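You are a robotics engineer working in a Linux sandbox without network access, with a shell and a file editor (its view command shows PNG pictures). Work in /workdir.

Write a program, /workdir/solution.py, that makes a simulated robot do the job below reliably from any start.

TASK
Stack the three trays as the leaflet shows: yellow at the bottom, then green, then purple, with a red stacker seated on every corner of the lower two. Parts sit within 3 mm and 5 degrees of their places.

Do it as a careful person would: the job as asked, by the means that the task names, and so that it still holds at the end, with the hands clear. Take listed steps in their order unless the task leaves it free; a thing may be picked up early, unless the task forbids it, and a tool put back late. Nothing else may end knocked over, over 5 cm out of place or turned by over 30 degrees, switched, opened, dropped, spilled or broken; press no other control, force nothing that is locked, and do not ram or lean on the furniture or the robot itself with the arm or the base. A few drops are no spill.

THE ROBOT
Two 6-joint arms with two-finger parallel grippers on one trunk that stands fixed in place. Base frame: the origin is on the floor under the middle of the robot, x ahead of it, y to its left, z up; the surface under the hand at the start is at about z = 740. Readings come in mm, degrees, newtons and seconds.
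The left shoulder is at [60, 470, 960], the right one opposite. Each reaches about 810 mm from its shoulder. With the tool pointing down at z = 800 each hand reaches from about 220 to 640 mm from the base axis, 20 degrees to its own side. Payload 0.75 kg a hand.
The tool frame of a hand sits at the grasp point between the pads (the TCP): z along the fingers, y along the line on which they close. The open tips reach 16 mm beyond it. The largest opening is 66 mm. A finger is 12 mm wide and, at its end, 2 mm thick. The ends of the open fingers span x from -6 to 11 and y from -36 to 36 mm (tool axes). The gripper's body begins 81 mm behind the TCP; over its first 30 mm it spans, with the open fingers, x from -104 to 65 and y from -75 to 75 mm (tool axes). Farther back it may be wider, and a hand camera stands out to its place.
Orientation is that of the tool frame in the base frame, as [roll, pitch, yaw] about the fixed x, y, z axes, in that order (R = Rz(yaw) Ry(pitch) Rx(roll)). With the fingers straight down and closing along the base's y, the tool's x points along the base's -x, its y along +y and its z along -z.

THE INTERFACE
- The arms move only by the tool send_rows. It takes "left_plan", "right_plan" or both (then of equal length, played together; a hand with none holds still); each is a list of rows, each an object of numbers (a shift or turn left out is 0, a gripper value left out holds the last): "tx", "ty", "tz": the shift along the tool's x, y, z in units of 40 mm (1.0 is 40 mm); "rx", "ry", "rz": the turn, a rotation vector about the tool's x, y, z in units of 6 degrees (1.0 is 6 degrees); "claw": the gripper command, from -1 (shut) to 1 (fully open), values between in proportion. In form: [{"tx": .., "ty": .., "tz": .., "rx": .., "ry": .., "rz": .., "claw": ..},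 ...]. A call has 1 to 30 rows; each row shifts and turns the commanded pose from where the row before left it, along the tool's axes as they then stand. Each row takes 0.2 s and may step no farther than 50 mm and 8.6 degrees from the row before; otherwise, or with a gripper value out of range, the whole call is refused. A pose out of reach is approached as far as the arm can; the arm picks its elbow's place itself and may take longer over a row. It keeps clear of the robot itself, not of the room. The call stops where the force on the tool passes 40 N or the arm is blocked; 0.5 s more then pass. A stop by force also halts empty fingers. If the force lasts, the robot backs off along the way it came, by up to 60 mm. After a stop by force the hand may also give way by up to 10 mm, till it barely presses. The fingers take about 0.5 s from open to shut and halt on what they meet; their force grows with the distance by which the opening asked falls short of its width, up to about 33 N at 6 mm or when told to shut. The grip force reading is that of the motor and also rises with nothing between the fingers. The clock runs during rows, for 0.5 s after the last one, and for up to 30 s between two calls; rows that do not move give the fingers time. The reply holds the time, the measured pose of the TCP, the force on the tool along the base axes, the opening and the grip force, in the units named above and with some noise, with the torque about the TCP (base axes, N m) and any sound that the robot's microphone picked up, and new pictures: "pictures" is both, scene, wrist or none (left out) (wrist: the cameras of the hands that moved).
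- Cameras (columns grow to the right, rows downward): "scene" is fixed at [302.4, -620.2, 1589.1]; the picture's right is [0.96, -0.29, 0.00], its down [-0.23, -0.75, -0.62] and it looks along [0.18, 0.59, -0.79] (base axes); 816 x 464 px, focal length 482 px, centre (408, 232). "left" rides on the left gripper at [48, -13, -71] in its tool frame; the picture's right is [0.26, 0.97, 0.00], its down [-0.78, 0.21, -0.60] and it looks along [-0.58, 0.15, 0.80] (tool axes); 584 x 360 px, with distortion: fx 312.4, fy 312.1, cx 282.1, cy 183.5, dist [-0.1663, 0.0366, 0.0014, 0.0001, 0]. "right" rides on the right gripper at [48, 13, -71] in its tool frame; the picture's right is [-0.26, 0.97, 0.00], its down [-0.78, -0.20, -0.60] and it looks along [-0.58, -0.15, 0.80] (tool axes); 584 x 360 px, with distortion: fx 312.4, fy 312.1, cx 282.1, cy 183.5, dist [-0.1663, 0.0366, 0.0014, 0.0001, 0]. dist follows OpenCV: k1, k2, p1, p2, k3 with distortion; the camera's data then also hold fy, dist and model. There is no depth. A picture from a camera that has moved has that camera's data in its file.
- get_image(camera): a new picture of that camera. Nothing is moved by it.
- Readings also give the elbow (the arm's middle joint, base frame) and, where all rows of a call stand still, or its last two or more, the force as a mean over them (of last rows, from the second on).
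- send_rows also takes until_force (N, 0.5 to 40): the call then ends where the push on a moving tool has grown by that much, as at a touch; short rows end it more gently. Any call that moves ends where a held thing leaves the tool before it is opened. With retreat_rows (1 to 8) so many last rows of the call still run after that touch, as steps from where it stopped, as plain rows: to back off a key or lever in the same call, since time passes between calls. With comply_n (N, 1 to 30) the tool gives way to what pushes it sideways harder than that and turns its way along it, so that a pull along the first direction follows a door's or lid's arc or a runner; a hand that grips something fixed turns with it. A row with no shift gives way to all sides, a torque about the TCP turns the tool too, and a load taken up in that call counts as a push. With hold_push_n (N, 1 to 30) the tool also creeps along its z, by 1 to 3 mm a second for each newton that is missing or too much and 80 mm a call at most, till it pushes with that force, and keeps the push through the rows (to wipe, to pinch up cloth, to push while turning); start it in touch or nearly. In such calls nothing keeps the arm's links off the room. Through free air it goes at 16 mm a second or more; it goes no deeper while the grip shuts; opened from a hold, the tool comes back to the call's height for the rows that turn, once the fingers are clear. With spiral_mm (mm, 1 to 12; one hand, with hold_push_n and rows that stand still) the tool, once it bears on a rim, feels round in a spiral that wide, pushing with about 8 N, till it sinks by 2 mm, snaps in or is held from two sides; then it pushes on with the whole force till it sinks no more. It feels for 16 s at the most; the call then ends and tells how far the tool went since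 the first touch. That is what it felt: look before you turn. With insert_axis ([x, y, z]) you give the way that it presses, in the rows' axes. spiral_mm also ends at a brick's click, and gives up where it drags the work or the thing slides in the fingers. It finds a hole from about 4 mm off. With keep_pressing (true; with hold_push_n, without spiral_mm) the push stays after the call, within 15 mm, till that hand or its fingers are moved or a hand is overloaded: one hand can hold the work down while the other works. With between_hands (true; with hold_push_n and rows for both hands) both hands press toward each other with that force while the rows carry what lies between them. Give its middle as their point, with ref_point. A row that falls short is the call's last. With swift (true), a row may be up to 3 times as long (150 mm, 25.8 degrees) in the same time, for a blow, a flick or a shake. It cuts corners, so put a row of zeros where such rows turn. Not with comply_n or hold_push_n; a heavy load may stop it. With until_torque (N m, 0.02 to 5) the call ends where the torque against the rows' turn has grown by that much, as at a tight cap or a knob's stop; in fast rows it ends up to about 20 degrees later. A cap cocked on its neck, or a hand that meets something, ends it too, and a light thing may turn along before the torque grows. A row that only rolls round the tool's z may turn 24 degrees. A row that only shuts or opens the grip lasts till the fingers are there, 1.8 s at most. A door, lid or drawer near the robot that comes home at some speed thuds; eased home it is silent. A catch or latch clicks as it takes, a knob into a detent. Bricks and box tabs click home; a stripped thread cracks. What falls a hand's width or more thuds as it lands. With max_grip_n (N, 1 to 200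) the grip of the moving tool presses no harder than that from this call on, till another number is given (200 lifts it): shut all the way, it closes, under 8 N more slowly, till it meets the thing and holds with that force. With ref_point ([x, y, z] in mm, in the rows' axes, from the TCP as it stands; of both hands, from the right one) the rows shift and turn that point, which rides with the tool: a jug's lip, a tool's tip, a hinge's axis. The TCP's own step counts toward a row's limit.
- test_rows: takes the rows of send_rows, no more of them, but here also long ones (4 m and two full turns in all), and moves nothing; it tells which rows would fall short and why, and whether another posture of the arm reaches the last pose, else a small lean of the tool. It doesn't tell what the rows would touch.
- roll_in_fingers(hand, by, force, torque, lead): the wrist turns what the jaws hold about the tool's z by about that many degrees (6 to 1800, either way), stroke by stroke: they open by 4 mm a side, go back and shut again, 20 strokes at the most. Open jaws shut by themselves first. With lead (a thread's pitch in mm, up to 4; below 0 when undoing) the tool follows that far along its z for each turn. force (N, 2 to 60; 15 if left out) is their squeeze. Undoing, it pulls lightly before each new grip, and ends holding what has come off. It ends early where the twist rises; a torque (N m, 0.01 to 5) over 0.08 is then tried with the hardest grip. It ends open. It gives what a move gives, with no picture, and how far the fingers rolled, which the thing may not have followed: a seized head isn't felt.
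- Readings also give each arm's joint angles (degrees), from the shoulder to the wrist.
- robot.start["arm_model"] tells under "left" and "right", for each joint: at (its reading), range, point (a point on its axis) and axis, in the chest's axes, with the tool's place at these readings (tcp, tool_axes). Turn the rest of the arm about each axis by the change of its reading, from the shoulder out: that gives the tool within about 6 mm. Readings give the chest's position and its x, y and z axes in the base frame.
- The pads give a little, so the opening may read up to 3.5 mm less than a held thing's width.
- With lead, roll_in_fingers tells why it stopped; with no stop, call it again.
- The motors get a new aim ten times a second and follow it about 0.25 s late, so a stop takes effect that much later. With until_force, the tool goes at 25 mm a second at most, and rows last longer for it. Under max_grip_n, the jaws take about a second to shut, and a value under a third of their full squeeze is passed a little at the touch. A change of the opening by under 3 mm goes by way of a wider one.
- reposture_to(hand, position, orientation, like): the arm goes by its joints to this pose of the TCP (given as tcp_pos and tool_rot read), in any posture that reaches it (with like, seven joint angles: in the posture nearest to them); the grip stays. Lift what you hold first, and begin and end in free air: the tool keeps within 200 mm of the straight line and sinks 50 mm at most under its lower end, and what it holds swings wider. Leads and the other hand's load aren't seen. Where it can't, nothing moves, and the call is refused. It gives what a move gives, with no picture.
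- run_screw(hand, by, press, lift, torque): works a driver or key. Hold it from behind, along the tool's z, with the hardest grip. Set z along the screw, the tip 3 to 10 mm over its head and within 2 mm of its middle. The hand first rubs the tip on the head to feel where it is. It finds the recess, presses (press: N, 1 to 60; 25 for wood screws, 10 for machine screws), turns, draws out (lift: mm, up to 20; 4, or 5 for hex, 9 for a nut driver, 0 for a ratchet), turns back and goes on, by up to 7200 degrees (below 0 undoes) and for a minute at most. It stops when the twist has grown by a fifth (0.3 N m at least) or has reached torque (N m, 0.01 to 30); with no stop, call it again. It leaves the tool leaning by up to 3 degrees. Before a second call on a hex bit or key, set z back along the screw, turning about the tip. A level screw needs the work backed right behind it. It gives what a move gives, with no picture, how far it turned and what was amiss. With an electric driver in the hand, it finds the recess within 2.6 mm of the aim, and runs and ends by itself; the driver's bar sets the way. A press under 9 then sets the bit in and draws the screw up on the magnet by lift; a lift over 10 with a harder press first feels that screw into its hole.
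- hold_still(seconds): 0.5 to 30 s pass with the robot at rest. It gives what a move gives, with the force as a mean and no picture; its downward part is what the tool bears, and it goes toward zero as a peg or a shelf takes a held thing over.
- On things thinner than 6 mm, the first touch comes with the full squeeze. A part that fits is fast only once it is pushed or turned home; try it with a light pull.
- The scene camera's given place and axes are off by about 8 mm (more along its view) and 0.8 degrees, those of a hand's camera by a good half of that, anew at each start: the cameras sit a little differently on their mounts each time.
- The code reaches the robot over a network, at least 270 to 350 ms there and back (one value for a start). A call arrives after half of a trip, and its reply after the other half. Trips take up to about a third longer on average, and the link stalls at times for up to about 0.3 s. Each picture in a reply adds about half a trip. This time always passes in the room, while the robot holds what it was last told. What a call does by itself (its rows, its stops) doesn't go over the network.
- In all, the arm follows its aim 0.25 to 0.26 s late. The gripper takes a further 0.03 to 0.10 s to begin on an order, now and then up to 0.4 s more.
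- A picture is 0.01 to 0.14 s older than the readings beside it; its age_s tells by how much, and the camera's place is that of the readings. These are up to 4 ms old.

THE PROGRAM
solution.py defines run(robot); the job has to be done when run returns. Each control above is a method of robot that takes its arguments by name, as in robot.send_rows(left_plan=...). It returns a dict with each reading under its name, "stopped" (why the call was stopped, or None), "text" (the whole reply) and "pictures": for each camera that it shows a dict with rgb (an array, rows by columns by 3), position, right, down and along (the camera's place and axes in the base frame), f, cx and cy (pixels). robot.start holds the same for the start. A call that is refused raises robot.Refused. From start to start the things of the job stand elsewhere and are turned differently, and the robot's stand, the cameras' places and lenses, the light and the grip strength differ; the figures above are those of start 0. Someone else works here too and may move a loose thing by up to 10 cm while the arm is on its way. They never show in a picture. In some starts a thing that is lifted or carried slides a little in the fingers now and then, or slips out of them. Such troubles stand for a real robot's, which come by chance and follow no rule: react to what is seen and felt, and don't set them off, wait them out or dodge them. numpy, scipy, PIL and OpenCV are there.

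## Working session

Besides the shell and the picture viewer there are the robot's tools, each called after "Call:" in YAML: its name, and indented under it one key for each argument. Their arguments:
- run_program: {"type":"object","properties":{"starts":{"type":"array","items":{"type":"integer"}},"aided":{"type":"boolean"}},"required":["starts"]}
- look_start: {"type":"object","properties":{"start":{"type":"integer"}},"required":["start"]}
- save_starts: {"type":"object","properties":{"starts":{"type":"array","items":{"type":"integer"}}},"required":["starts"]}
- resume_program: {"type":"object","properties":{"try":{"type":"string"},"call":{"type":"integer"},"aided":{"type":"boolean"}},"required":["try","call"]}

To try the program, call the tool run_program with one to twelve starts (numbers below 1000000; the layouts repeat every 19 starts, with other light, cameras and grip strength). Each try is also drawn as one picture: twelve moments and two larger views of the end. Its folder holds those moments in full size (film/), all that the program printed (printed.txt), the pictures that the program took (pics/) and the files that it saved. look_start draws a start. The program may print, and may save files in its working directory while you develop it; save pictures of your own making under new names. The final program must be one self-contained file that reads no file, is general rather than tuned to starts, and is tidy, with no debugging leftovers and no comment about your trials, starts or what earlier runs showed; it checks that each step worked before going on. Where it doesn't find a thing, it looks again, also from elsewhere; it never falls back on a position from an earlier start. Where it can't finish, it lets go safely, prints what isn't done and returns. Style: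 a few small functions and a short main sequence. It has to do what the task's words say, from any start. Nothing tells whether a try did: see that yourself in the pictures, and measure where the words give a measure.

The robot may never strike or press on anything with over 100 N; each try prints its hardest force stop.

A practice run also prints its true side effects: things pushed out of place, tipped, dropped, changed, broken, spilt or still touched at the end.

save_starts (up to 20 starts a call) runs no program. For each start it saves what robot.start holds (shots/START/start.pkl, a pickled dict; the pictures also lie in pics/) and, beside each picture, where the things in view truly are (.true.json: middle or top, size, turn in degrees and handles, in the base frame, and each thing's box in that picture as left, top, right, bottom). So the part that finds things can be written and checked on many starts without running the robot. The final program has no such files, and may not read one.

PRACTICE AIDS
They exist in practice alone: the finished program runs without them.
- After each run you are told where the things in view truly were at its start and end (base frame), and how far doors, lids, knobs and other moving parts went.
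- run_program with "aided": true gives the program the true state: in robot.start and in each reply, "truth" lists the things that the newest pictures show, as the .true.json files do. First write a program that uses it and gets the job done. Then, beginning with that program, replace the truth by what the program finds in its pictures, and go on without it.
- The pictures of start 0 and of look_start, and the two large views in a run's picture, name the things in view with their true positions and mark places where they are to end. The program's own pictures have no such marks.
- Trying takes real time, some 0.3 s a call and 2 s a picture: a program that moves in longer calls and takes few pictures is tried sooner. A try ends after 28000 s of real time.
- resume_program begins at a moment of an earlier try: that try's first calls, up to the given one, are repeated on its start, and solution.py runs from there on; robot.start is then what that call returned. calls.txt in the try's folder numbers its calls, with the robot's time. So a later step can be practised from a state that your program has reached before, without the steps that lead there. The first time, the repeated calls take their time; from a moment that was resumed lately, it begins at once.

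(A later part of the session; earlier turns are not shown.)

```bash
cd /workdir && cat src/c_arm.py src/d_plan.py
```

```text
# ---------------------------------------------------------------- driving an arm

ROUGH = np.array([2.0, 2.0, 2.5, 2.0, 2.0, 2.0])      # tolerances on a pose's shift and turn
FINE = np.array([0.6, 0.6, 4.0, 1.8, 1.8, 1.2])
FLAT = np.array([0.9, 0.9, 4.0, 0.9, 1.1, 0.4])
TRAY_PACE = (8, 2)                                    # a row; a tray that swings pries the fingers open
SHOULDER_PITCH = np.eye(6)[1]


def friction(q, laden):
    """How far the command must lead each joint to move it backward, and forward."""
    heights = (forward((0, 0, 0), q + np.eye(7, 6)) @ shift(-12, 0, -110))[:, 2, 3]
    weight = (heights[:6] - heights[6]) * (1.3 if laden else 1)
    sag = weight * [0, 0.155, 0.08, 0.33, 0.33, 0]
    stick = [0.14, 0.72, 0.42, 0.2, 0.24, 0.25] + abs(weight) * [0, 0.052, 0, 0, 0, 0]
    return sag - stick, sag + stick


def strides(poses, mm, degrees):
    """The lengths of the steps between poses, in units of the given shift or turn."""
    steps = np.array([gap(A, B) for A, B in zip(poses, poses[1:])])
    return np.maximum(norm(steps[:, :3], axis=1) / mm, norm(steps[:, 3:], axis=1) / degrees)


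class Arm:
    """An arm with soft joints. joints and reading are as read; q and pose are corrected."""

    def __init__(self, robot, side):
        start, picture = robot.start, robot.start["pictures"][side]
        self.robot, self.side, self.sign = robot, side, 1 if side == "left" else -1
        self.mirror = np.array([-self.sign, 1, 1, -self.sign, 1, -self.sign])
        self.shoulder = np.round(start["chest position"]) + start["arm_model"][side]["point"][1]
        self.errors, self.load, self.grip = np.zeros(12), None, np.eye(4)
        self.note(start)
        camera = shift(*picture["position"])
        camera[:3, :3] = np.c_[picture["right"], picture["down"], picture["along"]]
        self.mount = twist(untwist(inv(self.reading) @ camera))
        self.gains = colour_balance(picture["rgb"])
        self.anchor()

    @property
    def q(self):
        return self.joints + self.errors[:6]

    @property
    def pose(self):
        return self.corrected(self.joints, self.reading, self.errors[:6])

    @property
    def held(self):
        """The pose of the load, or of the tool if the hand is empty."""
        return self.pose @ self.grip

    @property
    def has_tray(self):
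        return self.load is not None and self.load.shape is TRAY

    def corrected(self, joints, reading, offsets):
        return forward(self.shoulder, joints + offsets) @ inv(forward(self.shoulder, joints)) @ reading

    def note(self, reply):
        self.joints = np.delete(reply[self.side + "_joint angles"], 2) * self.mirror
        self.reading = tool_reading(reply, self.side)
        self.width = reply[self.side + "_gripper_width"]

    def anchor(self):
        """Rows are relative to the commanded pose, so set that to a known one that holds the arm here."""
        self.aim = self.joints + np.mean(friction(self.q, self.has_tray), 0)
        M = forward(self.shoulder, self.aim)
        angles = np.degrees([np.arctan2(M[2, 1], M[2, 2]), -np.arcsin(M[2, 0])]).tolist() + [yaw_of(M)]
        with suppress(self.robot.Refused):
            self.note(self.robot.reposture_to(hand=self.side, position=M[:3, 3].tolist(), orientation=angles,
                                              like=np.insert(self.aim * self.mirror, 2, 0).tolist()))

    def view(self):
        return View(self, self.send([{"tz": 0}], pictures="wrist")["pictures"][self.side])

    def send(self, rows, **options):
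        for first in range(0, len(rows), 30):
            try:
                reply = self.robot.send_rows(**{self.side + "_plan": rows[first:first + 30]}, **options)
            except self.robot.Refused as refusal:
                raise Setback(f"a move was refused: {refusal}") from refusal
            self.note(reply)
            if reply["stopped"] or "out of reach" in reply["text"]:
                self.anchor()
            if reply["stopped"]:
                raise Setback(reply["stopped"])
        return reply

    def fingers(self, opening):
        self.send([{"claw": 2 * opening / WIDE_OPEN - 1}])

    def play(self, aims, opening=None):
        """Command these joint angles one after the other, as rows of allowed length."""
        path = [self.aim]
        for aim in aims:
            count = int(strides(forward(self.shoulder, np.array([path[-1], aim])), 48, 8.3)[0]) + 1
            path += list(np.linspace(path[-1], aim, count + 1)[1:])
        self.aim, poses = path[-1], forward(self.shoulder, np.array(path))
        steps = [untwist(inv(A) @ B) / [40, 40, 40, 6, 6, 6] for A, B in zip(poses, poses[1:])]
        rows = [dict(zip(("tx", "ty", "tz", "rx", "ry", "rz"), step.tolist())) for step in steps]
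        if opening:
            rows[0]["claw"] = 2 * opening / WIDE_OPEN - 1
        self.send(rows)

    def follow(self, path, opening=None):
        """Pass through the joint angles, leading each joint by its friction."""
        lead, aims = self.aim - self.joints, []
        for before, q in zip([self.q, *path], path):
            way = np.sign(q - before) * (abs(q - before) > 0.02)
            short = np.where(way < 0, *friction(q, self.has_tray)) - lead
            lead += short * np.where(way * short > 0, 1, np.minimum(abs(q - before) / 10, 1))
            aims.append(q - self.errors[:6] + lead)
        self.play(aims, opening)

    def glide(self, path, mm, degrees, **options):
        """Follow a finely drawn path at so much a row, starting and ending at half that pace."""
        pace = np.minimum((mm, degrees), TRAY_PACE) if self.has_tray else (mm, degrees)
        way = np.r_[0, np.cumsum(strides(forward(self.shoulder, path), *pace) + 1e-6)]
        marks = np.cumsum([0.5] + [1] * int(way[-1]) + [0.5])
        self.follow(np.array([np.interp(marks / marks[-1], way / way[-1], q) for q in path.T]).T, **options)

    def joints_for(self, poses, like):
        """For each tool pose the joint angles nearest to like."""
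        options = like + (inverse(self.shoulder, poses) - like + 180) % 360 - 180
        if np.isnan(options).any():
            raise Setback(f"a pose is out of the {self.side} arm's reach")
        return options[abs(options - like).sum(-1).argmin(0), np.arange(len(poses))]

    def line(self, goal, mm=15, **options):
        """Move the load (or the empty tool) straight to the goal."""
        here = self.held
        poses = np.array([nudged(here, share * gap(here, goal)) for share in np.linspace(0, 1, 9)])
        path = self.joints_for(poses @ inv(self.grip), self.q)
        self.glide(path - path[0] + self.q, mm, 4, **options)

    def joint_change(self, nudge, tolerance):
        """How the joints give the load a nudge: without the sticky shoulder and elbow if that will do."""
        here = forward(self.shoulder, self.q) @ self.grip
        effect = jacobian(lambda q: gap(here, forward(self.shoulder, q) @ self.grip) / tolerance, self.q)
        for free in ([1, 0, 0, 1, 1, 1], [1, 1, 0, 1, 1, 1], [1] * 6):
            rows = effect * free
            change = np.linalg.solve(rows.T @ rows + 0.03 * np.eye(6), rows.T @ (nudge / tolerance))
            if abs(nudge / tolerance - rows @ change).max() < 0.6:
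                break
        return change

    def step(self, goal, tolerance):
        """One small move of the load (or the empty tool) toward the goal."""
        change = self.joint_change(gap(self.held, goal) * [0.7, 0.7, 1, 0.8, 0.8, 0.8], tolerance)
        backward, onward = np.array(friction(self.q, self.has_tray)) - (self.aim - self.joints)
        slack = np.maximum(onward - 0.3, 0) * (change > 0.1) + np.minimum(backward + 0.3, 0) * (change < -0.1)
        self.play([self.aim + change + slack * [0, 1, 1, 0, 0, 0]])

    def sinking(self):
        """The nudge that the load gets when the shoulder alone lets it down by a degree."""
        return gap(*forward(self.shoulder, np.array([self.q, self.q + SHOULDER_PITCH])) @ self.grip)

    def sink(self, z, presses):
        """Let the load down to a height, or lightly onto what it meets.

        Only the shoulder moves, so that the load keeps to one line however the joints stick."""
        for press in presses:
            change = (z - self.held[2, 3]) / self.sinking()[2]
            slack = friction(self.q, self.has_tray)[1][1] - (self.aim - self.joints)[1]
            if change > 0.12:
                change = min(change + max(slack - 0.2, 0.1), change + slack + press)
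                self.play([self.aim + share * change * SHOULDER_PITCH for share in (0.4, 0.7, 1)])

    def stir(self, middle, radius):
        """Move the load once round a small level circle about the middle."""
        circle = [radius * turn(2, angle)[:2, 0] for angle in range(0, 361, 40)] + [(0, 0)]
        self.play([self.aim + self.joint_change(np.array([x, y, 0, 0, 0, 0]), FINE * [1, 1, 2, 2, 2, 1])
                   for x, y in circle + gap(self.held, middle)[:2]])

    def settle(self, goal, tolerance, tries=5):
        """Step till the readings show the load (or the empty tool) at the goal."""
        for _ in range(tries):
            if (abs(gap(self.held, goal)) < tolerance).all():
                return
            self.step(goal, tolerance)

    def above(self, mouth, height):
        """The pose, so much higher, from which the load would sink through the mouth."""
        way = self.sinking()
        return nudged(mouth, way / way[2] * height)

    def line_up(self, mouth, tolerance):
        """Step till the load is about to sink through the mouth."""
        for _ in range(7):
            goal = self.above(mouth, np.clip(self.held[2, 3] - mouth[2, 3], 3, 6))
            if (abs(gap(self.held, goal)) < tolerance).all():
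                return
            self.step(goal, tolerance)


# ---------------------------------------------------------------- things and the room they take

Shape = namedtuple("Shape", "middle half balls grasps grasp_costs opening widths")
BACK_OFF, LIFT, ASIDE = 65, 45, 38
TOWARD_CAMERA = np.array([0.56, 0, -0.83])      # from the fingertips, in the tool's axes


def pinch(lean, depth):
    """The tool leaning about its closing line, with the fingertips so deep beyond the origin."""
    return turn(1, lean) @ DOWN @ shift(-2.5, 0, depth - 16)


def stacker_shape():
    sides = [(turn(2, yaw), 0) for yaw in (0, 90, 180, 270)] + [(turn(0, 90), 8), (turn(0, -90), 8)]
    grasps, costs = zip(*[(side @ pinch(lean, depth), cost + extra) for side, cost in sides
                          for lean in np.arange(-180, 180, 11.25) for depth, extra in ((8, 0), (1, 2))])
    balls = np.array(list(product((-7, 7), (-7, 7), (-11, 11), [13])))
    return Shape(np.eye(4), (17, 17, 21.5), balls, np.array(grasps), np.array(costs), 50, (27, 48))


def tray_shape():
    walls = [(turn(2, yaw) @ shift(y=RIM[yaw % 180 == 0]), 30 * (yaw % 180 > 0)) for yaw in (0, 90, 180, 270)]
    grasps, costs = zip(*[(wall @ turn(2, flip) @ shift(z=abs(lean) / 12 - 10) @ pinch(lean, 0), cost + abs(lean) / 6)
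                          for wall, cost in walls for flip in (0, 180) for lean in range(-40, 41, 8)])
    balls = np.array(list(product(np.linspace(-110, 110, 11), np.linspace(-65, 65, 7), [-10], [10])))
    return Shape(shift(z=-10), np.divide(TRAY_SIZE, 2), balls, np.array(grasps), np.array(costs), 12, (1.2, 8))


STACKER, TRAY = stacker_shape(), tray_shape()
SEATS = np.array([shift(x * (RIM[0] - SEAT_INSET), y * (RIM[1] - SEAT_INSET), SEAT_RISE) @ turn(2, yaw)
                  for x, y, yaw in ((-1, -1, 0), (1, -1, 90), (1, 1, 180), (-1, 1, 270))])


class Thing:
    def __init__(self, name, shape, pose):
        self.name, self.shape, self.pose, self.home = name, shape, pose, pose


class Cell:
    """What is known of the table. level counts the trays that are in place on the yellow one."""

    def __init__(self, robot):
        self.left, self.right = self.arms = Arm(robot, "left"), Arm(robot, "right")
        self.mat = self.site = self.depot = None
        self.trays, self.loose = {}, []
        self.level, self.seated = 0, set()
        self.known, self.surveys, self.sitings = False, 0, 0
        self.last_pick, self.failed_picks = np.eye(4), []

    @property
    def top(self):
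        return self.trays[COLOURS[self.level]]

    @property
    def coming(self):
        return self.trays[COLOURS[self.level + 1]]

    @property
    def next_place(self):
        return flat(self.top.pose) @ shift(z=TRAY_PITCH)

    def build_up(self):
        """The coming tray is in its place."""
        self.coming.pose = self.next_place
        self.level, self.seated = self.level + 1, set()

    def other(self, arm):
        return self.right if arm is self.left else self.left

    def things(self, but=None):
        """Boxes (pose, half size) around the trays and stackers."""
        return ([(thing.pose @ thing.shape.middle, thing.shape.half)
                 for thing in [*self.trays.values(), *self.loose] if thing is not but]
                + [(self.top.pose @ SEATS[corner], STACKER.half) for corner in self.seated])

    def strays(self):
        """The loose trays that lie over the stack."""
        above = [(self.top.pose @ shift(z=70), (RIM[0] + 8, RIM[1] + 8, 55))]
        return [tray for tray in map(self.trays.get, COLOURS[self.level + 1:])
                if clearance(tray.pose[None], TRAY.balls, above)[0] < 2]

    def hindrances(self):
        """The loose stackers that lie in a tray or so near a seat that the fingers have no room."""
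        boxes = ([(tray.pose @ shift(z=40), (*RIM, 50)) for tray in self.trays.values()]
                 + [(self.top.pose @ SEATS[corner], (42, 42, 21)) for corner in set(range(4)) - self.seated])
        return [stacker for stacker in self.loose if clearance(stacker.pose[None], STACKER.balls, boxes)[0] < 0]

    def fixtures(self):
        """Boxes for the table with its boards, the trunk, the leaflet behind the mat and side walls."""
        x, y = self.mat[:2, 3] if self.mat is not None else WORK_MIDDLE
        return [(shift(z=BOARD_Z - 506), (2000, 2000, 500)), (np.eye(4), (200, 700, 845)),
                (shift(x + 165, y, TABLE_Z) @ turn(1, 25) @ shift(100, 0, 160), (100, 260, 170)),
                (shift(y=1140), (2000, 500, 2000)), (shift(y=-1140), (2000, 500, 2000))]


def hand_balls(opening):
    """Balls (x, y, z, radius) that fill the fingers, the gripper's body, its cameras and the wrist."""
    finger = [(-1, 15, 1.5), (7, 15, 1.5), (-3, 8, 2.5), (8, 8, 2.5), (-4, 0, 4), (8, 0, 4), (-6, -10, 7),
              (8, -10, 7), (-9, -25, 12), (8, -25, 12), (-13, -46, 18), (13, -46, 18)]
    return np.array([(x, side * (opening / 2 + 0.9 * r), z, r) for x, z, r in finger for side in (-1, 1)]
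                    + list(product((-9, 12), (-60, -30, 0, 30, 60), [-94], [26]))
                    + list(product([51], (-14, 14), [-80], [22]))
                    + list(product((-98, -72), (-10, 10), (-114, -128), [29]))
                    + list(product([-7], [0], (-145, -200), [42])))


def hand_boxes(arm):
    return [(arm.pose @ shift(z=-32), (25, 55, 48)), (arm.pose @ shift(-24, 0, -150), (90, 75, 80))]


def clearance(poses, balls, boxes):
    """For each pose of a body of balls, its least distance from the boxes."""
    points, least = act(poses, balls[:, :3]).astype("f4"), np.full(len(poses), 99.0)
    for pose, half in boxes:
        beyond = abs(act(inv(pose).astype("f4"), points)) - np.array(half, "f4")
        least = np.minimum(least, (norm(np.maximum(beyond, 0), axis=-1) - balls[:, 3]).min(-1))
    return least


# ---------------------------------------------------------------- planning

Move = namedtuple("Move", "arm thing grasp place final skew")     # closing fingers undo the skew
MOVE_COST = 4.0


def hovering(tools, rise, peering=False):
    """The tool poses raised; if peering, so that the camera sees past the fingers where they were."""
    tools = shift(z=rise) @ tools
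    if peering:
        tools[..., :2, 3] += rise * tools[..., :2, :3] @ TOWARD_CAMERA - ASIDE * unit(tools[..., :2, 0])
    return tools


def strain(arm, q):
    """The cost of being near the joints' limits or a straight wrist; inf beyond them."""
    q = q - arm.errors[:6]
    room = np.concatenate([np.minimum(q - JOINT_LOW, JOINT_HIGH - q), abs(q[..., 4:5]) - 10], -1)
    cost = (np.clip(1 - room / [10, 10, 10, 20, 12, 20, 20], 0, 1) ** 2).sum(-1)
    return np.where((room > 0).all(-1), 5 * cost + (q[..., 3] / 130) ** 2 + (q[..., 5] / 220) ** 2, np.inf)


def tool_costs(arm, tools, opening, boxes, peering=False):
    """How awkward it is to come to each tool pose and to leave it, and the joint angles there."""
    costs, joints = np.full(tools.shape[:-2], np.inf), np.zeros(tools.shape[:-2] + (6,))
    steep = tools[..., 2, 2] < -0.5
    tools = tools[steep]
    stations = np.array([tools, tools @ shift(z=-BACK_OFF), hovering(tools, LIFT, peering)])
    q = inverse(arm.shoulder, stations)
    effort = np.where(np.ptp(q, axis=1).max(-1) < 50, strain(arm, q).max(1), np.inf)
    joints[steep], effort = q[effort.argmin(0), 0, np.arange(len(tools))], effort.min(0)
    reached = np.isfinite(effort)
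    room = clearance(tools[reached], hand_balls(opening), boxes)
    effort[reached] += np.where(room > -1, 3 * np.clip(1 - room / 5, 0, 2) ** 2, np.inf)
    costs[steep] = effort + 20 * (1 + tools[:, 2, 2]) ** 2
    return costs, joints


def posture(arm, tool):
    """The least awkward joint angles for a tool pose."""
    q = np.nan_to_num(inverse(arm.shoulder, np.array([tool, tool @ shift(z=-BACK_OFF)])))
    return q[np.minimum(strain(arm, q), 99).sum(1).argmin(), 0]


def free_places(cell, thing, places):
    return places[clearance(places, thing.shape.balls, cell.things(but=thing)) > 6]


def plan_move(cell, things, goals, rests):
    """The first move of the cheapest way to bring one of the things to a goal.

    On the way it may be set down at the rests, to be gripped anew or by the other hand."""
    shape = things[0].shape

    def costs(poses, but, peering=False):
        tools, boxes = poses[:, None] @ shape.grasps, cell.fixtures() + cell.things(but)
        return np.stack([tool_costs(arm, tools, shape.opening, boxes, peering)[0] for arm in cell.arms], 1)

    def nearest(poses):
        return min(things, key=lambda thing: norm(poses[:, :3, 3] - thing.pose[:3, 3], axis=1).min(initial=999))

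    if not len(goals):
        raise Setback(f"found no free place for the {things[0].name}")
    rests = free_places(cell, nearest(rests), rests)
    at_goal, at_rest = costs(goals, nearest(goals), shape is STACKER), costs(rests, nearest(rests))
    if shape is STACKER:
        cameras = np.stack([goals[:, None] @ shape.grasps @ arm.mount for arm in cell.arms], 1)
        at_goal += 10 * (1 + cameras[..., 2, 2])
    onward = np.full(len(rests), np.inf)
    for _ in range(4):
        by_place = np.concatenate([at_goal, at_rest + onward[:, None, None]]) + shape.grasp_costs
        onward = MOVE_COST + (1.2 * at_rest + by_place.min(0)).min((1, 2))
    options = []
    for thing in things:
        skews = np.array([0, -15, 15, -30, 30] if shape is STACKER else [0])
        starts = np.array([nudged(thing.pose, [0, 0, 0, 0, 0, skew]) for skew in skews])
        total = costs(starts, thing) + by_place.min(0) + abs(skews)[:, None, None]
        for tool in cell.failed_picks:
            total += 5 * (abs(starts[:, None, None] @ shape.grasps - tool) < (0.25, 0.25, 0.25, 10)).all((-1, -2))
        start, arm, grasp = np.unravel_index(total.argmin(), total.shape)
        place = by_place[:, arm, grasp].argmin()
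        options.append((total.min() - 2 * (tilt_of(thing.pose) > 60),
                        Move(cell.arms[arm], thing, shape.grasps[grasp], np.concatenate([goals, rests])[place],
                             place < len(goals), inv(thing.pose) @ starts[start])))
    cost, move = min(options, key=lambda option: option[0])
    if np.isinf(cost):
        raise Setback(f"found no way to move the {things[0].name}")
    return move


def choose_site(cell):
    """Where the yellow tray should stand: on the mat, clear of other things, and drawn in so that
    the hands reach its corners. After many tries it keeps nearer to the mat's middle."""
    x, y = cell.mat[:2, 3]
    yaw, daring = np.clip(yaw_of(cell.mat) % 180, 86, 94), np.clip(1.75 - cell.sitings / 4, 0, 1)
    offsets = daring * np.array(list(product(range(-45, 6, 5), range(-25, 26, 5))))
    sites = np.array([shift(x + dx, y + dy, MAT_Z + TRAY_SIZE[2]) @ turn(2, yaw) for dx, dy in offsets])
    crowding = np.maximum(18 - clearance(sites, TRAY.balls, cell.things(but=cell.top)), 0)
    wish = np.clip(0.5 * (470 - x), -45, 0), np.clip(-y, -25, 25)
    cell.site = sites[(norm(offsets - wish, axis=1) + 4 * crowding).argmin()]


def well_sited(cell):
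    """Whether the yellow tray stands flat, near its site, with its corners no harder to reach."""
    site, pose = cell.site, cell.top.pose
    here, there = (max(min(apart(tray @ seat, shift(*arm.shoulder)) for arm in cell.arms) for seat in SEATS)
                   for tray in (pose, site))
    off = gap(facing(pose, site), site)
    slack = 1.5 if cell.seated else 1
    return (here < max(there, 645) + 10 * slack ** 2 and norm(off[:3]) < 40 * slack
            and abs(off[5]) < 12 * slack and tilt_of(pose) < 2 * slack)


def stacker_rests(cell, asides=(-60, 0, 60)):
    """Poses for a stacker on the bare table in front of the mat."""
    x, y = cell.site[:2, 3]
    return np.array([shift(x - 140, y + aside, TABLE_Z + abs(face[2, :3]) @ STACKER.half) @ turn(2, yaw) @ face
                     for aside in asides for yaw in range(0, 360, 20) for face in RESTING_FACES[:5]])


def tray_rests(cell, tray):
    """Level poses for a tray: the yellow one on the mat, others where they or the stackers were found."""
    if tray is cell.trays["yellow"]:
        spots = cell.site[:3, 3], cell.mat[:3, 3] + [0, 0, TRAY_SIZE[2]]
    else:
        spots = [(*spot + offset, BOARD_Z + TRAY_SIZE[2]) for spot in (tray.home[:2, 3], cell.depot)
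                 for offset in product((0, -25, 25), repeat=2)]
    return np.array([shift(*spot) @ turn(2, yaw_of(tray.home) + yaw)
                     for spot in spots for yaw in range(0, 360, 10)])
```

```bash
cd /workdir && cat src/e_move.py src/f_job.py
```

```text
# ---------------------------------------------------------------- getting about

def levelled(arm, path):
    """The path with the wrist turned so that a carried tray leans no more than at its ends."""
    wrists = forward(arm.shoulder, path) @ shift(z=-HAND)
    ups = (wrists @ arm.grip)[:, :3, 2]
    rightings = np.degrees(np.cross(ups, np.linspace(ups[0], ups[-1], len(path))))
    wrists = np.array([nudged(wrist, np.r_[0, 0, 0, by]) for wrist, by in zip(wrists, rightings)])
    return arm.joints_for(wrists @ shift(z=HAND), path)


def travel(cell, arm, goal, **options):
    """Go to the joint angles in the lowest arch that keeps the hand and its load clear."""
    shares = np.linspace(0, 1, 31)[:, None]
    arch = np.minimum(4 * np.minimum(shares, 1 - shares), 1)
    boxes = cell.fixtures() + cell.things(but=arm.load) + hand_boxes(cell.other(arm))
    paths = []
    for rise, wait in product((0, 3, 6, 10, 15, 22, 30), (0, 0.2)):
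        progress = np.clip((shares - wait) / (1 - 2 * wait), 0, 1)
        path = arm.q + progress * (goal - arm.q) + rise * arch * [0, -1, 0.3, 0, 0, 0]
        path = levelled(arm, levelled(arm, path)) if arm.has_tray else path
        tools = forward(arm.shoulder, path)
        room = clearance(tools, hand_balls(arm.width), boxes)
        if arm.load:
            room = np.minimum(room, clearance(tools @ arm.grip, arm.load.shape.balls, boxes))
        wanted = np.interp(shares[:, 0], (0, 0.25, 0.75, 1), np.minimum((room[0] - 2, 30, 30, room[-1] - 2), 30))
        paths.append((min((room - wanted).min(), 0), path))
    arm.glide(max(paths, key=lambda item: item[0])[1], 45, 8, **options)


def park(cell, arm):
    """Draw the hand back to its own side."""
    if arm.sign * arm.pose[1, 3] < 280 or arm.pose[2, 3] < 900:
        travel(cell, arm, np.array([-25 * arm.sign, 5, 100, 0, 75, np.clip(arm.q[5], -90, 90)]))


def go_to(cell, arm, tool, like, **options):
    """Take the tool to a pose by any way, after getting the other hand out of it."""
    other = cell.other(arm)
    if other.sign * (other.pose[1, 3] - tool[1, 3]) < 380:
        park(cell, other)
    travel(cell, arm, arm.joints_for(tool[None], like)[0], **options)


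# ---------------------------------------------------------------- looking round

GAZES = np.array([turn(2, bearing) @ turn(1, slant) @ turn(2, roll) @ DOWN @ turn(0, -10)
                  for slant in (4, 17, 30, 43) for bearing in range(0, 360, 30) for roll in range(0, 360, 20)])
VANTAGES = [(0, 0, 1), (-1, -1, 2), (-1, 1, 2)]
TIPPINGS = np.array([shift(-11, -11, -17) @ turn(2, yaw) @ turn(1, angle) @ turn(2, -yaw) @ shift(11, 11, 22)
                     for yaw in (0, 45, 90) for angle in (-20, 20)])
CALIBRATION_LOOKS = [(310, (0, 60, -100)), (240, (35, 75, -55)), (320, (-35, 45, -15)),
                     (240, (-30, 85, 25)), (320, (35, 40, 65)), (260, (0, 70, 105))]
SURVEY_SPOTS = [(400, 10), (620, -10), (620, -160), (480, -160), (340, -160), (340, -310), (480, -310),
                (620, -310), (620, -460), (480, -460), (340, -460),
                (420, 130), (600, 150), (590, 280), (380, 280), (380, 420), (590, 420)]


def look(cell, target, distance=330, arm=None, wrist=None, outward=(0, 0, 1)):
    """A view of the target from about the outward direction, or with the wrist's joints as given."""
    arm = arm or (cell.left if target[1] > 30 else cell.right)
    tools = shift(*target) @ GAZES @ turn(0, 10) @ shift(z=-distance) @ turn(0, -10) @ inv(arm.mount)
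    q = inverse(arm.shoulder, tools)[0]
    room = clearance(tools, hand_balls(WIDE_OPEN), cell.fixtures() + cell.things())
    cost = np.where(room > 25, strain(arm, q), np.inf)
    if wrist:
        cost += norm(np.nan_to_num(q[:, 3:] - wrist * arm.mirror[3:]), axis=1) / 10
    else:
        cost += 8 * norm(GAZES[:, :3, :3] @ turn(0, 10)[:3, 2] + unit(np.array(outward)), axis=1)
        cost += norm(np.nan_to_num(q - arm.q), axis=1) / 60
    if np.isinf(cost.min()):
        raise Unreachable("found no place to look from")
    go_to(cell, arm, tools[cost.argmin()], q[cost.argmin()], opening=WIDE_OPEN)
    return arm.view()


def search_tray(cell, views, colour):
    """The pose of a tray; till several views agree on all its sides, look at it from elsewhere."""
    fits = [find_tray(view, colour) for view in showing(views, colour)]
    plan = sum(plan_map(view, colour, BOARD_Z + 30) for view in views)
    patch = best_rectangle(np.clip(plan, -0.2, 1), TRAY_SIZE, BOARD_Z + 30, step=15)[0]
    for outward in VANTAGES if patch is not None else ():
        agreed = [fit_tray(showing(views, colour), fit.pose) for fit in fits if fit]
        best = max(agreed, key=lambda fit: fit.support, default=None)
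        if best and best.sides == 4 and best.support > 0.7:
            return best.pose
        with suppress(Unreachable):
            views.append(look(cell, patch[:3, 3], 350, outward=outward))
            fits.insert(0, find_tray(views[-1], colour, TRAY_LEANS))
    if not any(fits):
        raise Setback(f"the {colour} tray is nowhere to be seen")
    return next(filter(None, fits)).pose


def calibrate_arms(cell):
    """Look at the yellow tray in many postures to learn how the readings err; find the mat too."""
    park(cell, cell.right)
    fits = (find_tray(look(cell, (*spot, BOARD_Z), 370, cell.left if spot[1] > -30 else None), "yellow")
            for spot in [WORK_MIDDLE] + SURVEY_SPOTS)
    first = next(filter(None, fits), None)
    if first is None:
        raise Setback("the yellow tray is nowhere to be seen")
    target, views = (*first.pose[:2, 3], BOARD_Z), []
    for arm in cell.arms:
        views += [look(cell, target, distance, arm, (roll, bend, spin + 25 * (cell.surveys % 3 - 1)))
                  for distance, (roll, bend, spin) in CALIBRATION_LOOKS]
    sightings = [(view, "yellow", fit) for view in views for fit in [find_tray(view, "yellow")] if fit]
    agreeing = [view.arm for (view, _, _), misfit in zip(sightings, sightings and calibrate(cell.arms, sightings))
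                if misfit < 5]
    if min(agreeing.count(arm) for arm in cell.arms) < 5:
        raise Setback("the views of the yellow tray do not agree")
    for view in views:
        view.camera = view.camera_with(view.arm.errors)
    cell.mat = find_mat(views)
    if cell.mat is None:
        raise Setback("the mat is nowhere to be seen")


def covered(view, mask, pose):
    """The share of a stacker's core that the mask covers."""
    return sample(mask, view.project(act(pose, 0.8 * STACKER.balls[:, :3])), 1).mean()


def sits(view, seat):
    """Whether the view shows a stacker down on this seat; outlines against one beneath it do not count."""
    if covered(view, view.mask["red"] | view.blind, seat) < 0.8:
        return False
    view, corners = copy(view), act(seat, EDGE_POINTS)
    if seat[2, 3] > BOARD_Z + TRAY_PITCH:
        beneath = grown(view.outline(corners - [0, 0, TRAY_PITCH]), 3) & grown(~view.outline(corners), 1)
        view.blind = view.blind | grown(~grown(~(beneath & view.mask["red"]), 1), 4)
    tipped = fit_stackers([view], seat @ TIPPINGS, (6, 4, 3, 2), (3, 3, 3, 6, 6, 4))[0]
    level = fit_stackers([view], [seat], (6, 4, 3, 2), (2, 2, 0.4, 0.4, 0.4, 2))[0]
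    if tipped.score > level.score + 20 and tilt_of(tipped.pose) > 13:
        return False
    return level.support > 0.35 and (abs(gap(level.pose, seat)) < (4, 4, 3, 4, 4, 5)).all()


def rests_on(tray, place):
    """Whether a tray is down between the fences."""
    return abs(act(inv(place) @ facing(tray, place), RIM_CORNERS) - RIM_CORNERS).max() < 4


def make_sure(cell, views, fit):
    """Look closely at a doubtful stacker till it is plain which way round it lies; None if it is none."""
    for outward in VANTAGES[::-1]:
        if fit.lead > 10 and fit.support > 0.62:
            break
        point = fit.pose[:3, 3]
        with suppress(Unreachable):
            views.append(look(cell, point, 220, outward=outward))
            fit = locate_stacker(best_views(views, point, 5), point)
    return fit if fit.lead > 4 and fit.support > 0.52 else None


def survey_trays(cell, views):
    """Update the poses of the trays from the top down, as far as they are not covered."""
    for level, colour in reversed(list(enumerate(COLOURS))):
        if level < cell.level or (level == cell.level and colour in cell.trays and cell.strays()):
            return
        pose = search_tray(cell, views, colour)
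        tray = cell.trays.setdefault(colour, Thing(f"{colour} tray", TRAY, pose))
        tray.pose = facing(pose, tray.pose)
        heights = act(pose, RIM_CORNERS)[:, 2] - (MAT_Z + TRAY_SIZE[2] + TRAY_PITCH)
        if level == cell.level == 1 and abs(heights).max() > 7:
            cell.level, cell.seated = 0, set(range(4))


def survey_stackers(cell, views):
    """Sort the stackers in view into seated and loose ones, leaving out those under a tray."""
    seats = cell.top.pose @ SEATS
    if not cell.strays():
        votes = [[sits(view, seat) for view in best_views(views, seat[:3, 3], 3)] for seat in seats]
        cell.seated = {corner for corner, ayes in enumerate(votes) if sum(ayes) > 0.4 * len(ayes)}
    taken = [seats[corner] for corner in cell.seated] + list(shift(z=-TRAY_PITCH) @ seats) * cell.level
    fits = [make_sure(cell, views, fit) for fit in find_stackers(views)
            if all(apart(fit.pose, seat) > 25 for seat in taken)
            and (fit.lead > 12 or (abs(fit.pose[:2, 3]) < (750, 560)).all())]
    cell.loose = [Thing("stacker", STACKER, fit.pose) for fit in fits if fit]


def survey(cell):
    """Look over the whole table, each time from another side."""
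    outward = np.add(VANTAGES[cell.surveys % len(VANTAGES)], (0, 0, 2))
    cell.surveys += 1
    if cell.mat is None:
        calibrate_arms(cell)
    views = [look(cell, (*spot, BOARD_Z), outward=outward) for spot in SURVEY_SPOTS]
    survey_trays(cell, views)
    survey_stackers(cell, views)
    if cell.site is None:
        cell.depot = np.median([stacker.pose[:2, 3] for stacker in cell.loose] or [WORK_MIDDLE], 0)
        choose_site(cell)
    cell.known = True


# ---------------------------------------------------------------- handling things

TRAY_DRAG = 0.8                             # so far a sinking tray is drawn toward the shoulder
TRAY_SLIPS = [np.eye(4)] + [turn(axis, angle) for angle in (-8, 8, -16, 16) for axis in range(3)]
LYING_DOUBT = (8, 8, 0.7, 0.4, 0.4, 8)      # of the pose of a thing that can only have slid


def seen_pose(view, thing, guess, doubt, sides=2):
    """The pose of a thing that should be near the guess; a setback if the view does not show it there."""
    if thing.shape is TRAY:
        fit = fit_tray([view], guess, (min(doubt[0], 8) + 4, 5, 4), doubt)
        found = fit.sides >= sides and (fit.support > 0.6 or not sides)
    else:
        guesses = [nudged(guess, [0, 0, 0, 0, 0, yaw]) for yaw in (0, -15, 15)]
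        fit = fit_stackers([view], guesses, (8, 6, 4, 3, 2, 1.5), doubt)[0]
        found = fit.support > 0.5
    if not found:
        raise Setback(f"the {thing.name} is not where it should be")
    return fit.pose


def check_grip(move, view):
    """Measure how a stacker sits in the fingers: as planned, turned between the pads, or askew."""
    arm, planned = move.arm, inv(move.grasp)
    planned[:3, 3] = arm.grip[:3, 3]
    turned = [nudged(arm.grip, [0, 0, 0, 0, angle, 0]) for angle in range(-30, 31, 10)]
    askew = [nudged(arm.grip, [0, 0, 0, 0, 0, angle]) for angle in range(-30, 31, 15)]
    fits = []
    for grips, doubt, handicap, needed in (([planned], (4, 2, 4, 0.4, 0.4, 0.4), 0, 0.45),
                                           (turned, (8, 2, 8, 0.4, 10, 0.4), 20, 0.5),
                                           (askew, (8, 8, 8, 10, 10, 10), 35, 0.62)):
        fit = fit_stackers([view], arm.pose @ grips, (7, 5, 3, 2, 1.5, 1.2), doubt, arm.pose)[0]
        if fit.support > needed:
            fits.append(fit._replace(score=fit.score - handicap))
    if not fits:
        raise Setback("the stacker does not show in the fingers")
    arm.grip = inv(arm.pose) @ max(fits, key=lambda fit: fit.score).pose


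def pick(cell, move):
    """Look at the thing from close by, grip it, lift it and see that it is held."""
    arm, thing, shape = move.arm, move.thing, move.thing.shape
    tool = thing.pose @ move.skew @ move.grasp
    go_to(cell, arm, tool @ shift(z=-BACK_OFF), posture(arm, tool), opening=WIDE_OPEN)
    pose = seen_pose(arm.view(), thing, thing.pose, LYING_DOUBT)
    thing.pose, moved = pose, norm(gap(thing.pose, pose)) > 9
    if moved:
        raise Moved(f"the {thing.name} has shifted")
    tool = cell.last_pick = pose @ move.skew @ move.grasp
    arm.line(tool @ shift(z=-25), opening=shape.opening)
    arm.settle(tool @ shift(z=-25), ROUGH)
    arm.line(tool, 10)
    arm.settle(tool, ROUGH, 2)
    if shape is TRAY:
        arm.sink(tool[2, 3] - 3, presses=(0.2, 0.5))
    arm.fingers(0)
    gripped = arm.width
    if not shape.widths[0] < gripped < shape.widths[1]:
        let_go(arm, shape.opening)
        raise Setback(f"the fingers did not get the {thing.name}")
    arm.load, arm.grip = thing, inv(move.grasp)
    arm.line(shift(z=LIFT) @ arm.held)
    if shape is STACKER:
        check_grip(move, arm.view())
    elif abs(arm.width - gripped) > 0.6:
        raise Setback(f"the {thing.name} is not held fast")


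def let_go(arm, opening):
    """Open the fingers and draw them back the way they point."""
    if arm.load:
        arm.load.pose = arm.held
    arm.load, arm.grip = None, np.eye(4)
    arm.fingers(opening)
    arm.line(arm.pose @ shift(z=-BACK_OFF))


def carry(cell, move, rise, peering=False):
    """Bring the load to so high above its place."""
    arm = move.arm
    go_to(cell, arm, hovering(move.place @ inv(arm.grip), rise, peering), posture(arm, move.place @ move.grasp))


def set_down(cell, move):
    arm, place = move.arm, move.place
    carry(cell, move, 35)
    if not arm.has_tray:
        with suppress(Setback):
            check_grip(move, arm.view())
    arm.line(shift(z=10) @ place)
    arm.settle(shift(z=8) @ place, 1.5 * ROUGH, 3)
    arm.sink(place[2, 3] - 0.5, presses=(0.2, 0.4))
    let_go(arm, arm.load.shape.opening)


def insert(arm, place, tolerance):
    """Let the load down into its place, feeling round if it catches, and centre it; False if it stays out."""
    arm.line_up(shift(z=MOUTH) @ place, tolerance)
    arm.sink(place[2, 3] + 1, presses=[0.1])
    for radius in (1.5, 2.5):
        if arm.held[2, 3] > place[2, 3] + 6:
            arm.stir(place, radius)
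    if arm.held[2, 3] > place[2, 3] + 3:
        arm.sink(place[2, 3] + 1, presses=[0.4])
    off = gap(arm.held, place)
    if off[2] < -5 or norm(off[:2]) > 4:
        return False
    arm.settle(nudged(arm.held, off * [1, 1, 0, 0, 0, 1]), tolerance, 1)
    return True


def peer_at_rim(cell, move):
    """Hold the stacker above its seat and measure in one picture how it is held and where the rim is."""
    for rise in (LIFT, 2 * LIFT):
        carry(cell, move, rise, peering=True)
        view = move.arm.view()
        check_grip(move, view)
        with suppress(Setback):
            return seen_pose(view, cell.top, cell.top.pose, LYING_DOUBT)
    raise Setback(f"the {cell.top.name} is not where it should be")


def seat_stacker(cell, move, corner):
    """Line the held stacker's slot up with the rim, slip it on and check that it sits."""
    arm, tray = move.arm, cell.top
    for _ in range(4):
        rim = peer_at_rim(cell, move)
        arm.line(arm.above(shift(z=MOUTH) @ rim @ SEATS[corner], 5))
        view = arm.view()
        check_grip(move, view)
        seat = seen_pose(view, tray, rim, (0.5, 0.5, 0.2, 0.1, 0.1, 0.15), sides=0) @ SEATS[corner]
        if insert(arm, seat, FINE):
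            break
        arm.line(shift(z=25) @ arm.held, 8)
    else:
        raise Setback("the stacker does not go onto the rim")
    let_go(arm, STACKER.opening)
    view = arm.view()
    if not sits(view, seen_pose(view, tray, rim, (3, 3, 0.7, 0.4, 0.4, 2), sides=0) @ SEATS[corner]):
        raise Setback("the stacker does not sit on its corner")
    cell.loose.remove(move.thing)
    cell.seated.add(corner)


def watch_stack(cell, watcher):
    """Turn a hand's camera on the stack, check its four stackers and give the next tray's place."""
    view = look(cell, cell.top.pose[:3, 3] + [0, 0, 28], 340, watcher, outward=(-0.15, watcher.sign, 1.1))
    below = seen_pose(view, cell.top, cell.top.pose, (8, 8, 4, 2, 2, 4), sides=3)
    if not all(sits(view, seat) for seat in below @ SEATS if covered(view, view.blind, seat) < 0.4):
        raise Setback("not all four stackers sit on their corners")
    return flat(below) @ shift(z=TRAY_PITCH)


def watch_grip(arm, watcher):
    """Measure with the other hand's camera how a tray hangs in the fingers, which hide some of its rim."""
    view = watcher.view()
    fingers = [*product((-35, 40), (-6, 6), [16]), *product((-35, 40), (-45, 45), [-70])]
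    view.blind |= view.outline(act(arm.pose, np.array(fingers)))
    for slip in TRAY_SLIPS:
        with suppress(Setback):
            guess = arm.pose @ slip @ arm.grip
            arm.grip = inv(arm.pose) @ seen_pose(view, arm.load, guess, (8, 8, 8, 5, 5, 5), sides=3)
            return
    raise Setback(f"the {arm.load.name} does not show in the fingers")


def seat_tray(cell, move):
    """Lower the held tray between the stackers' fences while the other hand's camera watches."""
    arm, tray, watcher = move.arm, move.thing, cell.other(move.arm)
    place = facing(watch_stack(cell, watcher), move.place)
    above = hovering(place @ move.grasp, 50)
    travel(cell, arm, arm.joints_for(above[None], posture(arm, move.place @ move.grasp))[0])
    aim = shift(*TRAY_DRAG * unit(place[:2, 3] - arm.shoulder[:2])) @ place
    for _ in range(3):
        watch_grip(arm, watcher)
        arm.line(arm.above(shift(z=MOUTH) @ aim, 8), 10)
        watch_grip(arm, watcher)
        if insert(arm, aim, FLAT):
            break
        arm.line(shift(z=25) @ arm.held, 8)
    else:
        raise Setback(f"the {tray.name} does not go between the fences")
    let_go(arm, TRAY.opening)
    if not rests_on(seen_pose(watcher.view(), tray, place, (8, 8, 8, 4, 4, 4), sides=3), place):
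        raise Setback(f"the {tray.name} does not sit on its stackers")
    cell.build_up()


# ---------------------------------------------------------------- the job

MOST_STEPS, MOST_SETBACKS_IN_A_ROW = 60, 7
BOTH_WAYS = turn(2, [0, 180])


def move_tray(cell, tray, goals, onto_stack=False):
    """Take a tray one move nearer to one of the goals."""
    move = plan_move(cell, [tray], goals, tray_rests(cell, tray))
    if move.final and onto_stack:
        watch_stack(cell, cell.other(move.arm))
        pick(cell, move)
        seat_tray(cell, move)
    else:
        pick(cell, move)
        set_down(cell, move)
        view = look(cell, move.place[:3, 3], 300, move.arm)
        tray.pose = seen_pose(view, tray, move.place, (10, 10, 6, 3, 3, 5), sides=3)


def site_yellow(cell):
    """Take the yellow tray one move nearer to where the stack can be built."""
    choose_site(cell)
    move_tray(cell, cell.top, cell.site @ BOTH_WAYS)
    cell.sitings += 1


def add_stacker(cell):
    """Take a stacker, first any that is in the way, one move nearer to the farthest empty corner."""
    if not cell.loose:
        raise Setback("a stacker is missing")
    corner = max(set(range(4)) - cell.seated, key=lambda i: (cell.top.pose @ SEATS[i])[:2, 3] @ [1, -0.2])
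    seat = cell.top.pose @ SEATS[corner]
    move = plan_move(cell, cell.hindrances() or cell.loose, seat[None], stacker_rests(cell))
    pick(cell, move)
    if move.final:
        seat_stacker(cell, move, corner)
    else:
        set_down(cell, move)


def clear_stacker(cell, stacker):
    """Take a spare stacker out of a tray."""
    rests = free_places(cell, stacker, stacker_rests(cell, (-120, -60, 0, 60)))
    move = plan_move(cell, [stacker], rests, rests)
    pick(cell, move)
    set_down(cell, move)


def clear_tray(cell, tray):
    """Take a tray that lies askew over the stack back to where it was found, unless it is in place."""
    complete = len(cell.seated) == 4 and len(cell.loose) <= 4 * (1 - cell.level)
    if complete and tray is cell.coming and rests_on(tray.pose, cell.next_place):
        cell.build_up()
    else:
        move_tray(cell, tray, free_places(cell, tray, tray_rests(cell, tray)))
        cell.known = False


def next_step(cell):
    """Do the first thing that is still to be done."""
    if not cell.known:
        survey(cell)
    elif cell.strays():
        clear_tray(cell, cell.strays()[0])
    elif cell.level == 0 and not well_sited(cell):
        site_yellow(cell)
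    elif len(cell.seated) < 4:
        add_stacker(cell)
    elif cell.hindrances():
        clear_stacker(cell, cell.hindrances()[0])
    else:
        move_tray(cell, cell.coming, cell.next_place @ BOTH_WAYS, onto_stack=True)


def put_aside(cell, arm):
    """Set the load down where it was taken from, or at a free place if it lay askew there."""
    thing = arm.load
    rests = free_places(cell, thing, tray_rests(cell, thing) if arm.has_tray else stacker_rests(cell))
    places = np.concatenate([[thing.pose], rests])
    costs = tool_costs(arm, places @ inv(arm.grip), thing.shape.opening, cell.fixtures() + cell.things(thing))[0]
    costs += [norm(gap(thing.pose, place)) / 50 for place in places]
    costs[0] = min(costs[0], 50) + 50 * (thing in cell.hindrances() + cell.strays())
    arm.line(shift(z=25) @ arm.held, 10)
    set_down(cell, Move(arm, thing, inv(arm.grip), places[costs.argmin()], False, None))


def recover(cell):
    """Put down whatever is still held and draw the hands back, ready to look round again."""
    cell.known = False
    cell.failed_picks.append(cell.last_pick)
    for arm in cell.arms:
        with suppress(Setback):
            arm.send([{"tz": 0}])
            arm.anchor()
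    for arm in cell.arms:
        with suppress(Setback):
            if arm.load and arm.load.shape.widths[0] < arm.width:
                put_aside(cell, arm)
        with suppress(Setback):
            if arm.load or arm.pose[2, 3] < BOARD_Z + 3 * TRAY_PITCH:
                let_go(arm, arm.load.shape.opening if arm.load else arm.width)


def left_to_do(cell):
    return ([f"{4 - len(cell.seated)} stackers on the {COLOURS[cell.level]} tray"] * (len(cell.seated) < 4)
            + ["the green tray", "4 stackers on the green tray", "the purple tray"][2 * cell.level:])


def attempt(cell):
    """Take the next step; after a setback, make ready to try again and give False."""
    try:
        next_step(cell)
    except Moved as change:
        print("Planning anew:", change)
    except Setback as setback:
        print("Setback:", setback)
        recover(cell)
        return False
    return True


def run(robot):
    cv2.setNumThreads(1)
    cell, setbacks = Cell(robot), 0
    for _ in range(MOST_STEPS):
        setbacks = 0 if attempt(cell) else setbacks + 1
        if cell.level == 2 or setbacks == MOST_SETBACKS_IN_A_ROW:
            break
    for arm in cell.arms:
        with suppress(Setback):
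            park(cell, arm)
    if cell.level == 2:
        print("The trays are stacked.")
    else:
        print("Not in place:", ", ".join(left_to_do(cell)))
```

```bash
cd /workdir && cat sb.sh tr.sh; grep -n -i -B14 -A3 "force" runs/029_start114/trace.txt | cut -c1-220 | head -80
```

```text
#!/bin/bash
# sb.sh run [before] [after]: context of each setback
grep -B${2:-5} -A${3:-1} "SETBACK" /workdir/runs/$1/trace.txt | sed 's/  */ /g;s/\[ /[/g;s/ \]/]/g;s/ lead \[.*//' | cut -c1-190
#!/bin/bash
# tr.sh run from to [grep -v pattern]
awk -v a=$2 -v b=$3 '$1+0>=a && $1+0<=b' /workdir/runs/$1/trace.txt | grep -Ev "${4:-zzzz}" | sed 's/  */ /g;s/\[ /[/g;s/ \]/]/g' | cut -d' ' -f2,4- | cut -c1-200
484- 404  768.3  travel right [ 28  32  50  13  86 -85] [ 0.1  0.2 -0.7  0.1  0.2 -0.3]
485- 405  769.5  seen green tray [522.1 -11.2 808.9] y88.1 t1.3 [-2.8  0.  -0.8  0.1 -1.3  0. ] sides 4 sup 0.98  | err [ 4.4 -3.2 -0.1] y-92.0 t0
486- 405  769.5  sits True [ 0.5 -0.8  0.   0.1  0.1  0. ] sup 0.68 sc 7
487- 405  769.5  sits True [ 1.  -1.8 -0.1  0.  -0.  -0.8] sup 0.76 sc 7
488- 405  769.5  sits True [ 0.8  0.5  0.   0.   0.1 -0.2] sup 0.75 sc 8
489- 405  769.5  sits True [ 0.1 -0.7  0.   0.1  0.  -0.2] sup 0.74 sc 19
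490- 405  769.5  PICK left purple tray [441.9 305.4 773.8] y81.3 t0.4 tool [369.3 318.5 780.7] y81.2 t164.0 to [525.  -11.2 853.7] y88.1 t0.0 True
491- 406  775.1    travel left [-14  10 124 -22  46 100] [ 1.3 -1.7 -2.5  0.1  0.2  0.4]
492- 407  776.2    seen purple tray [443.1 306.1 774.8] y81.1 t0.9 [ 1.2  0.7  1.  -0.  -0.5 -0.2] sides 3 sup 1.00  | err [ 3.3 -1.9 -0.2] y-99.0 t0
493- 408  778.0    line [-0.6  0.1 -1.8  0.1  0.1 -0.5] lead [-0.  -0.2  0.4 -0.6 -0.3  0.3]
494- 409  779.7    line [-0.1  0.3  2.7 -0.   0.   0.1] lead [-0.3  0.6  0.3 -0.6 -0.6  0.5]
495- 410  780.9    step [ 0.8 -0.1  2.6 -0.2 -0.3  0.1] lead [-0.3  1.1  0.3 -0.4 -0.8  0.4]
496- 411  781.9    step [ 1.5 -0.5  2.4 -0.3 -0.6  0.2] lead [-0.4  1.5  0.2 -0.1 -0.5  0.1]
497- 413  784.8    sink 5.4 lead [-0.3  1.5  0.2  0.1 -0.4 -0.1]
498: 414  786.0    STOPPED stopped in row 1 (left hand): the force on the tool passed its limit at 46 N (the readings are from after the stop); the commanded pose is now the measured one
499: 415  787.2    SETBACK stopped in row 1 (left hand): the force on the tool passed its limit at 46 N (the readings are from after the stop); the commanded pose is now the measured one
500- 415  787.2  RECOVER
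501- 420  792.6    fingers 7.1 7.1
502- 421  794.7    line [ 0.7 -0.9  2.2 -0.1 -0.3 -0.3] lead [ 0.3 -1.6 -0.5 -0.1  0.1 -0.2]
```

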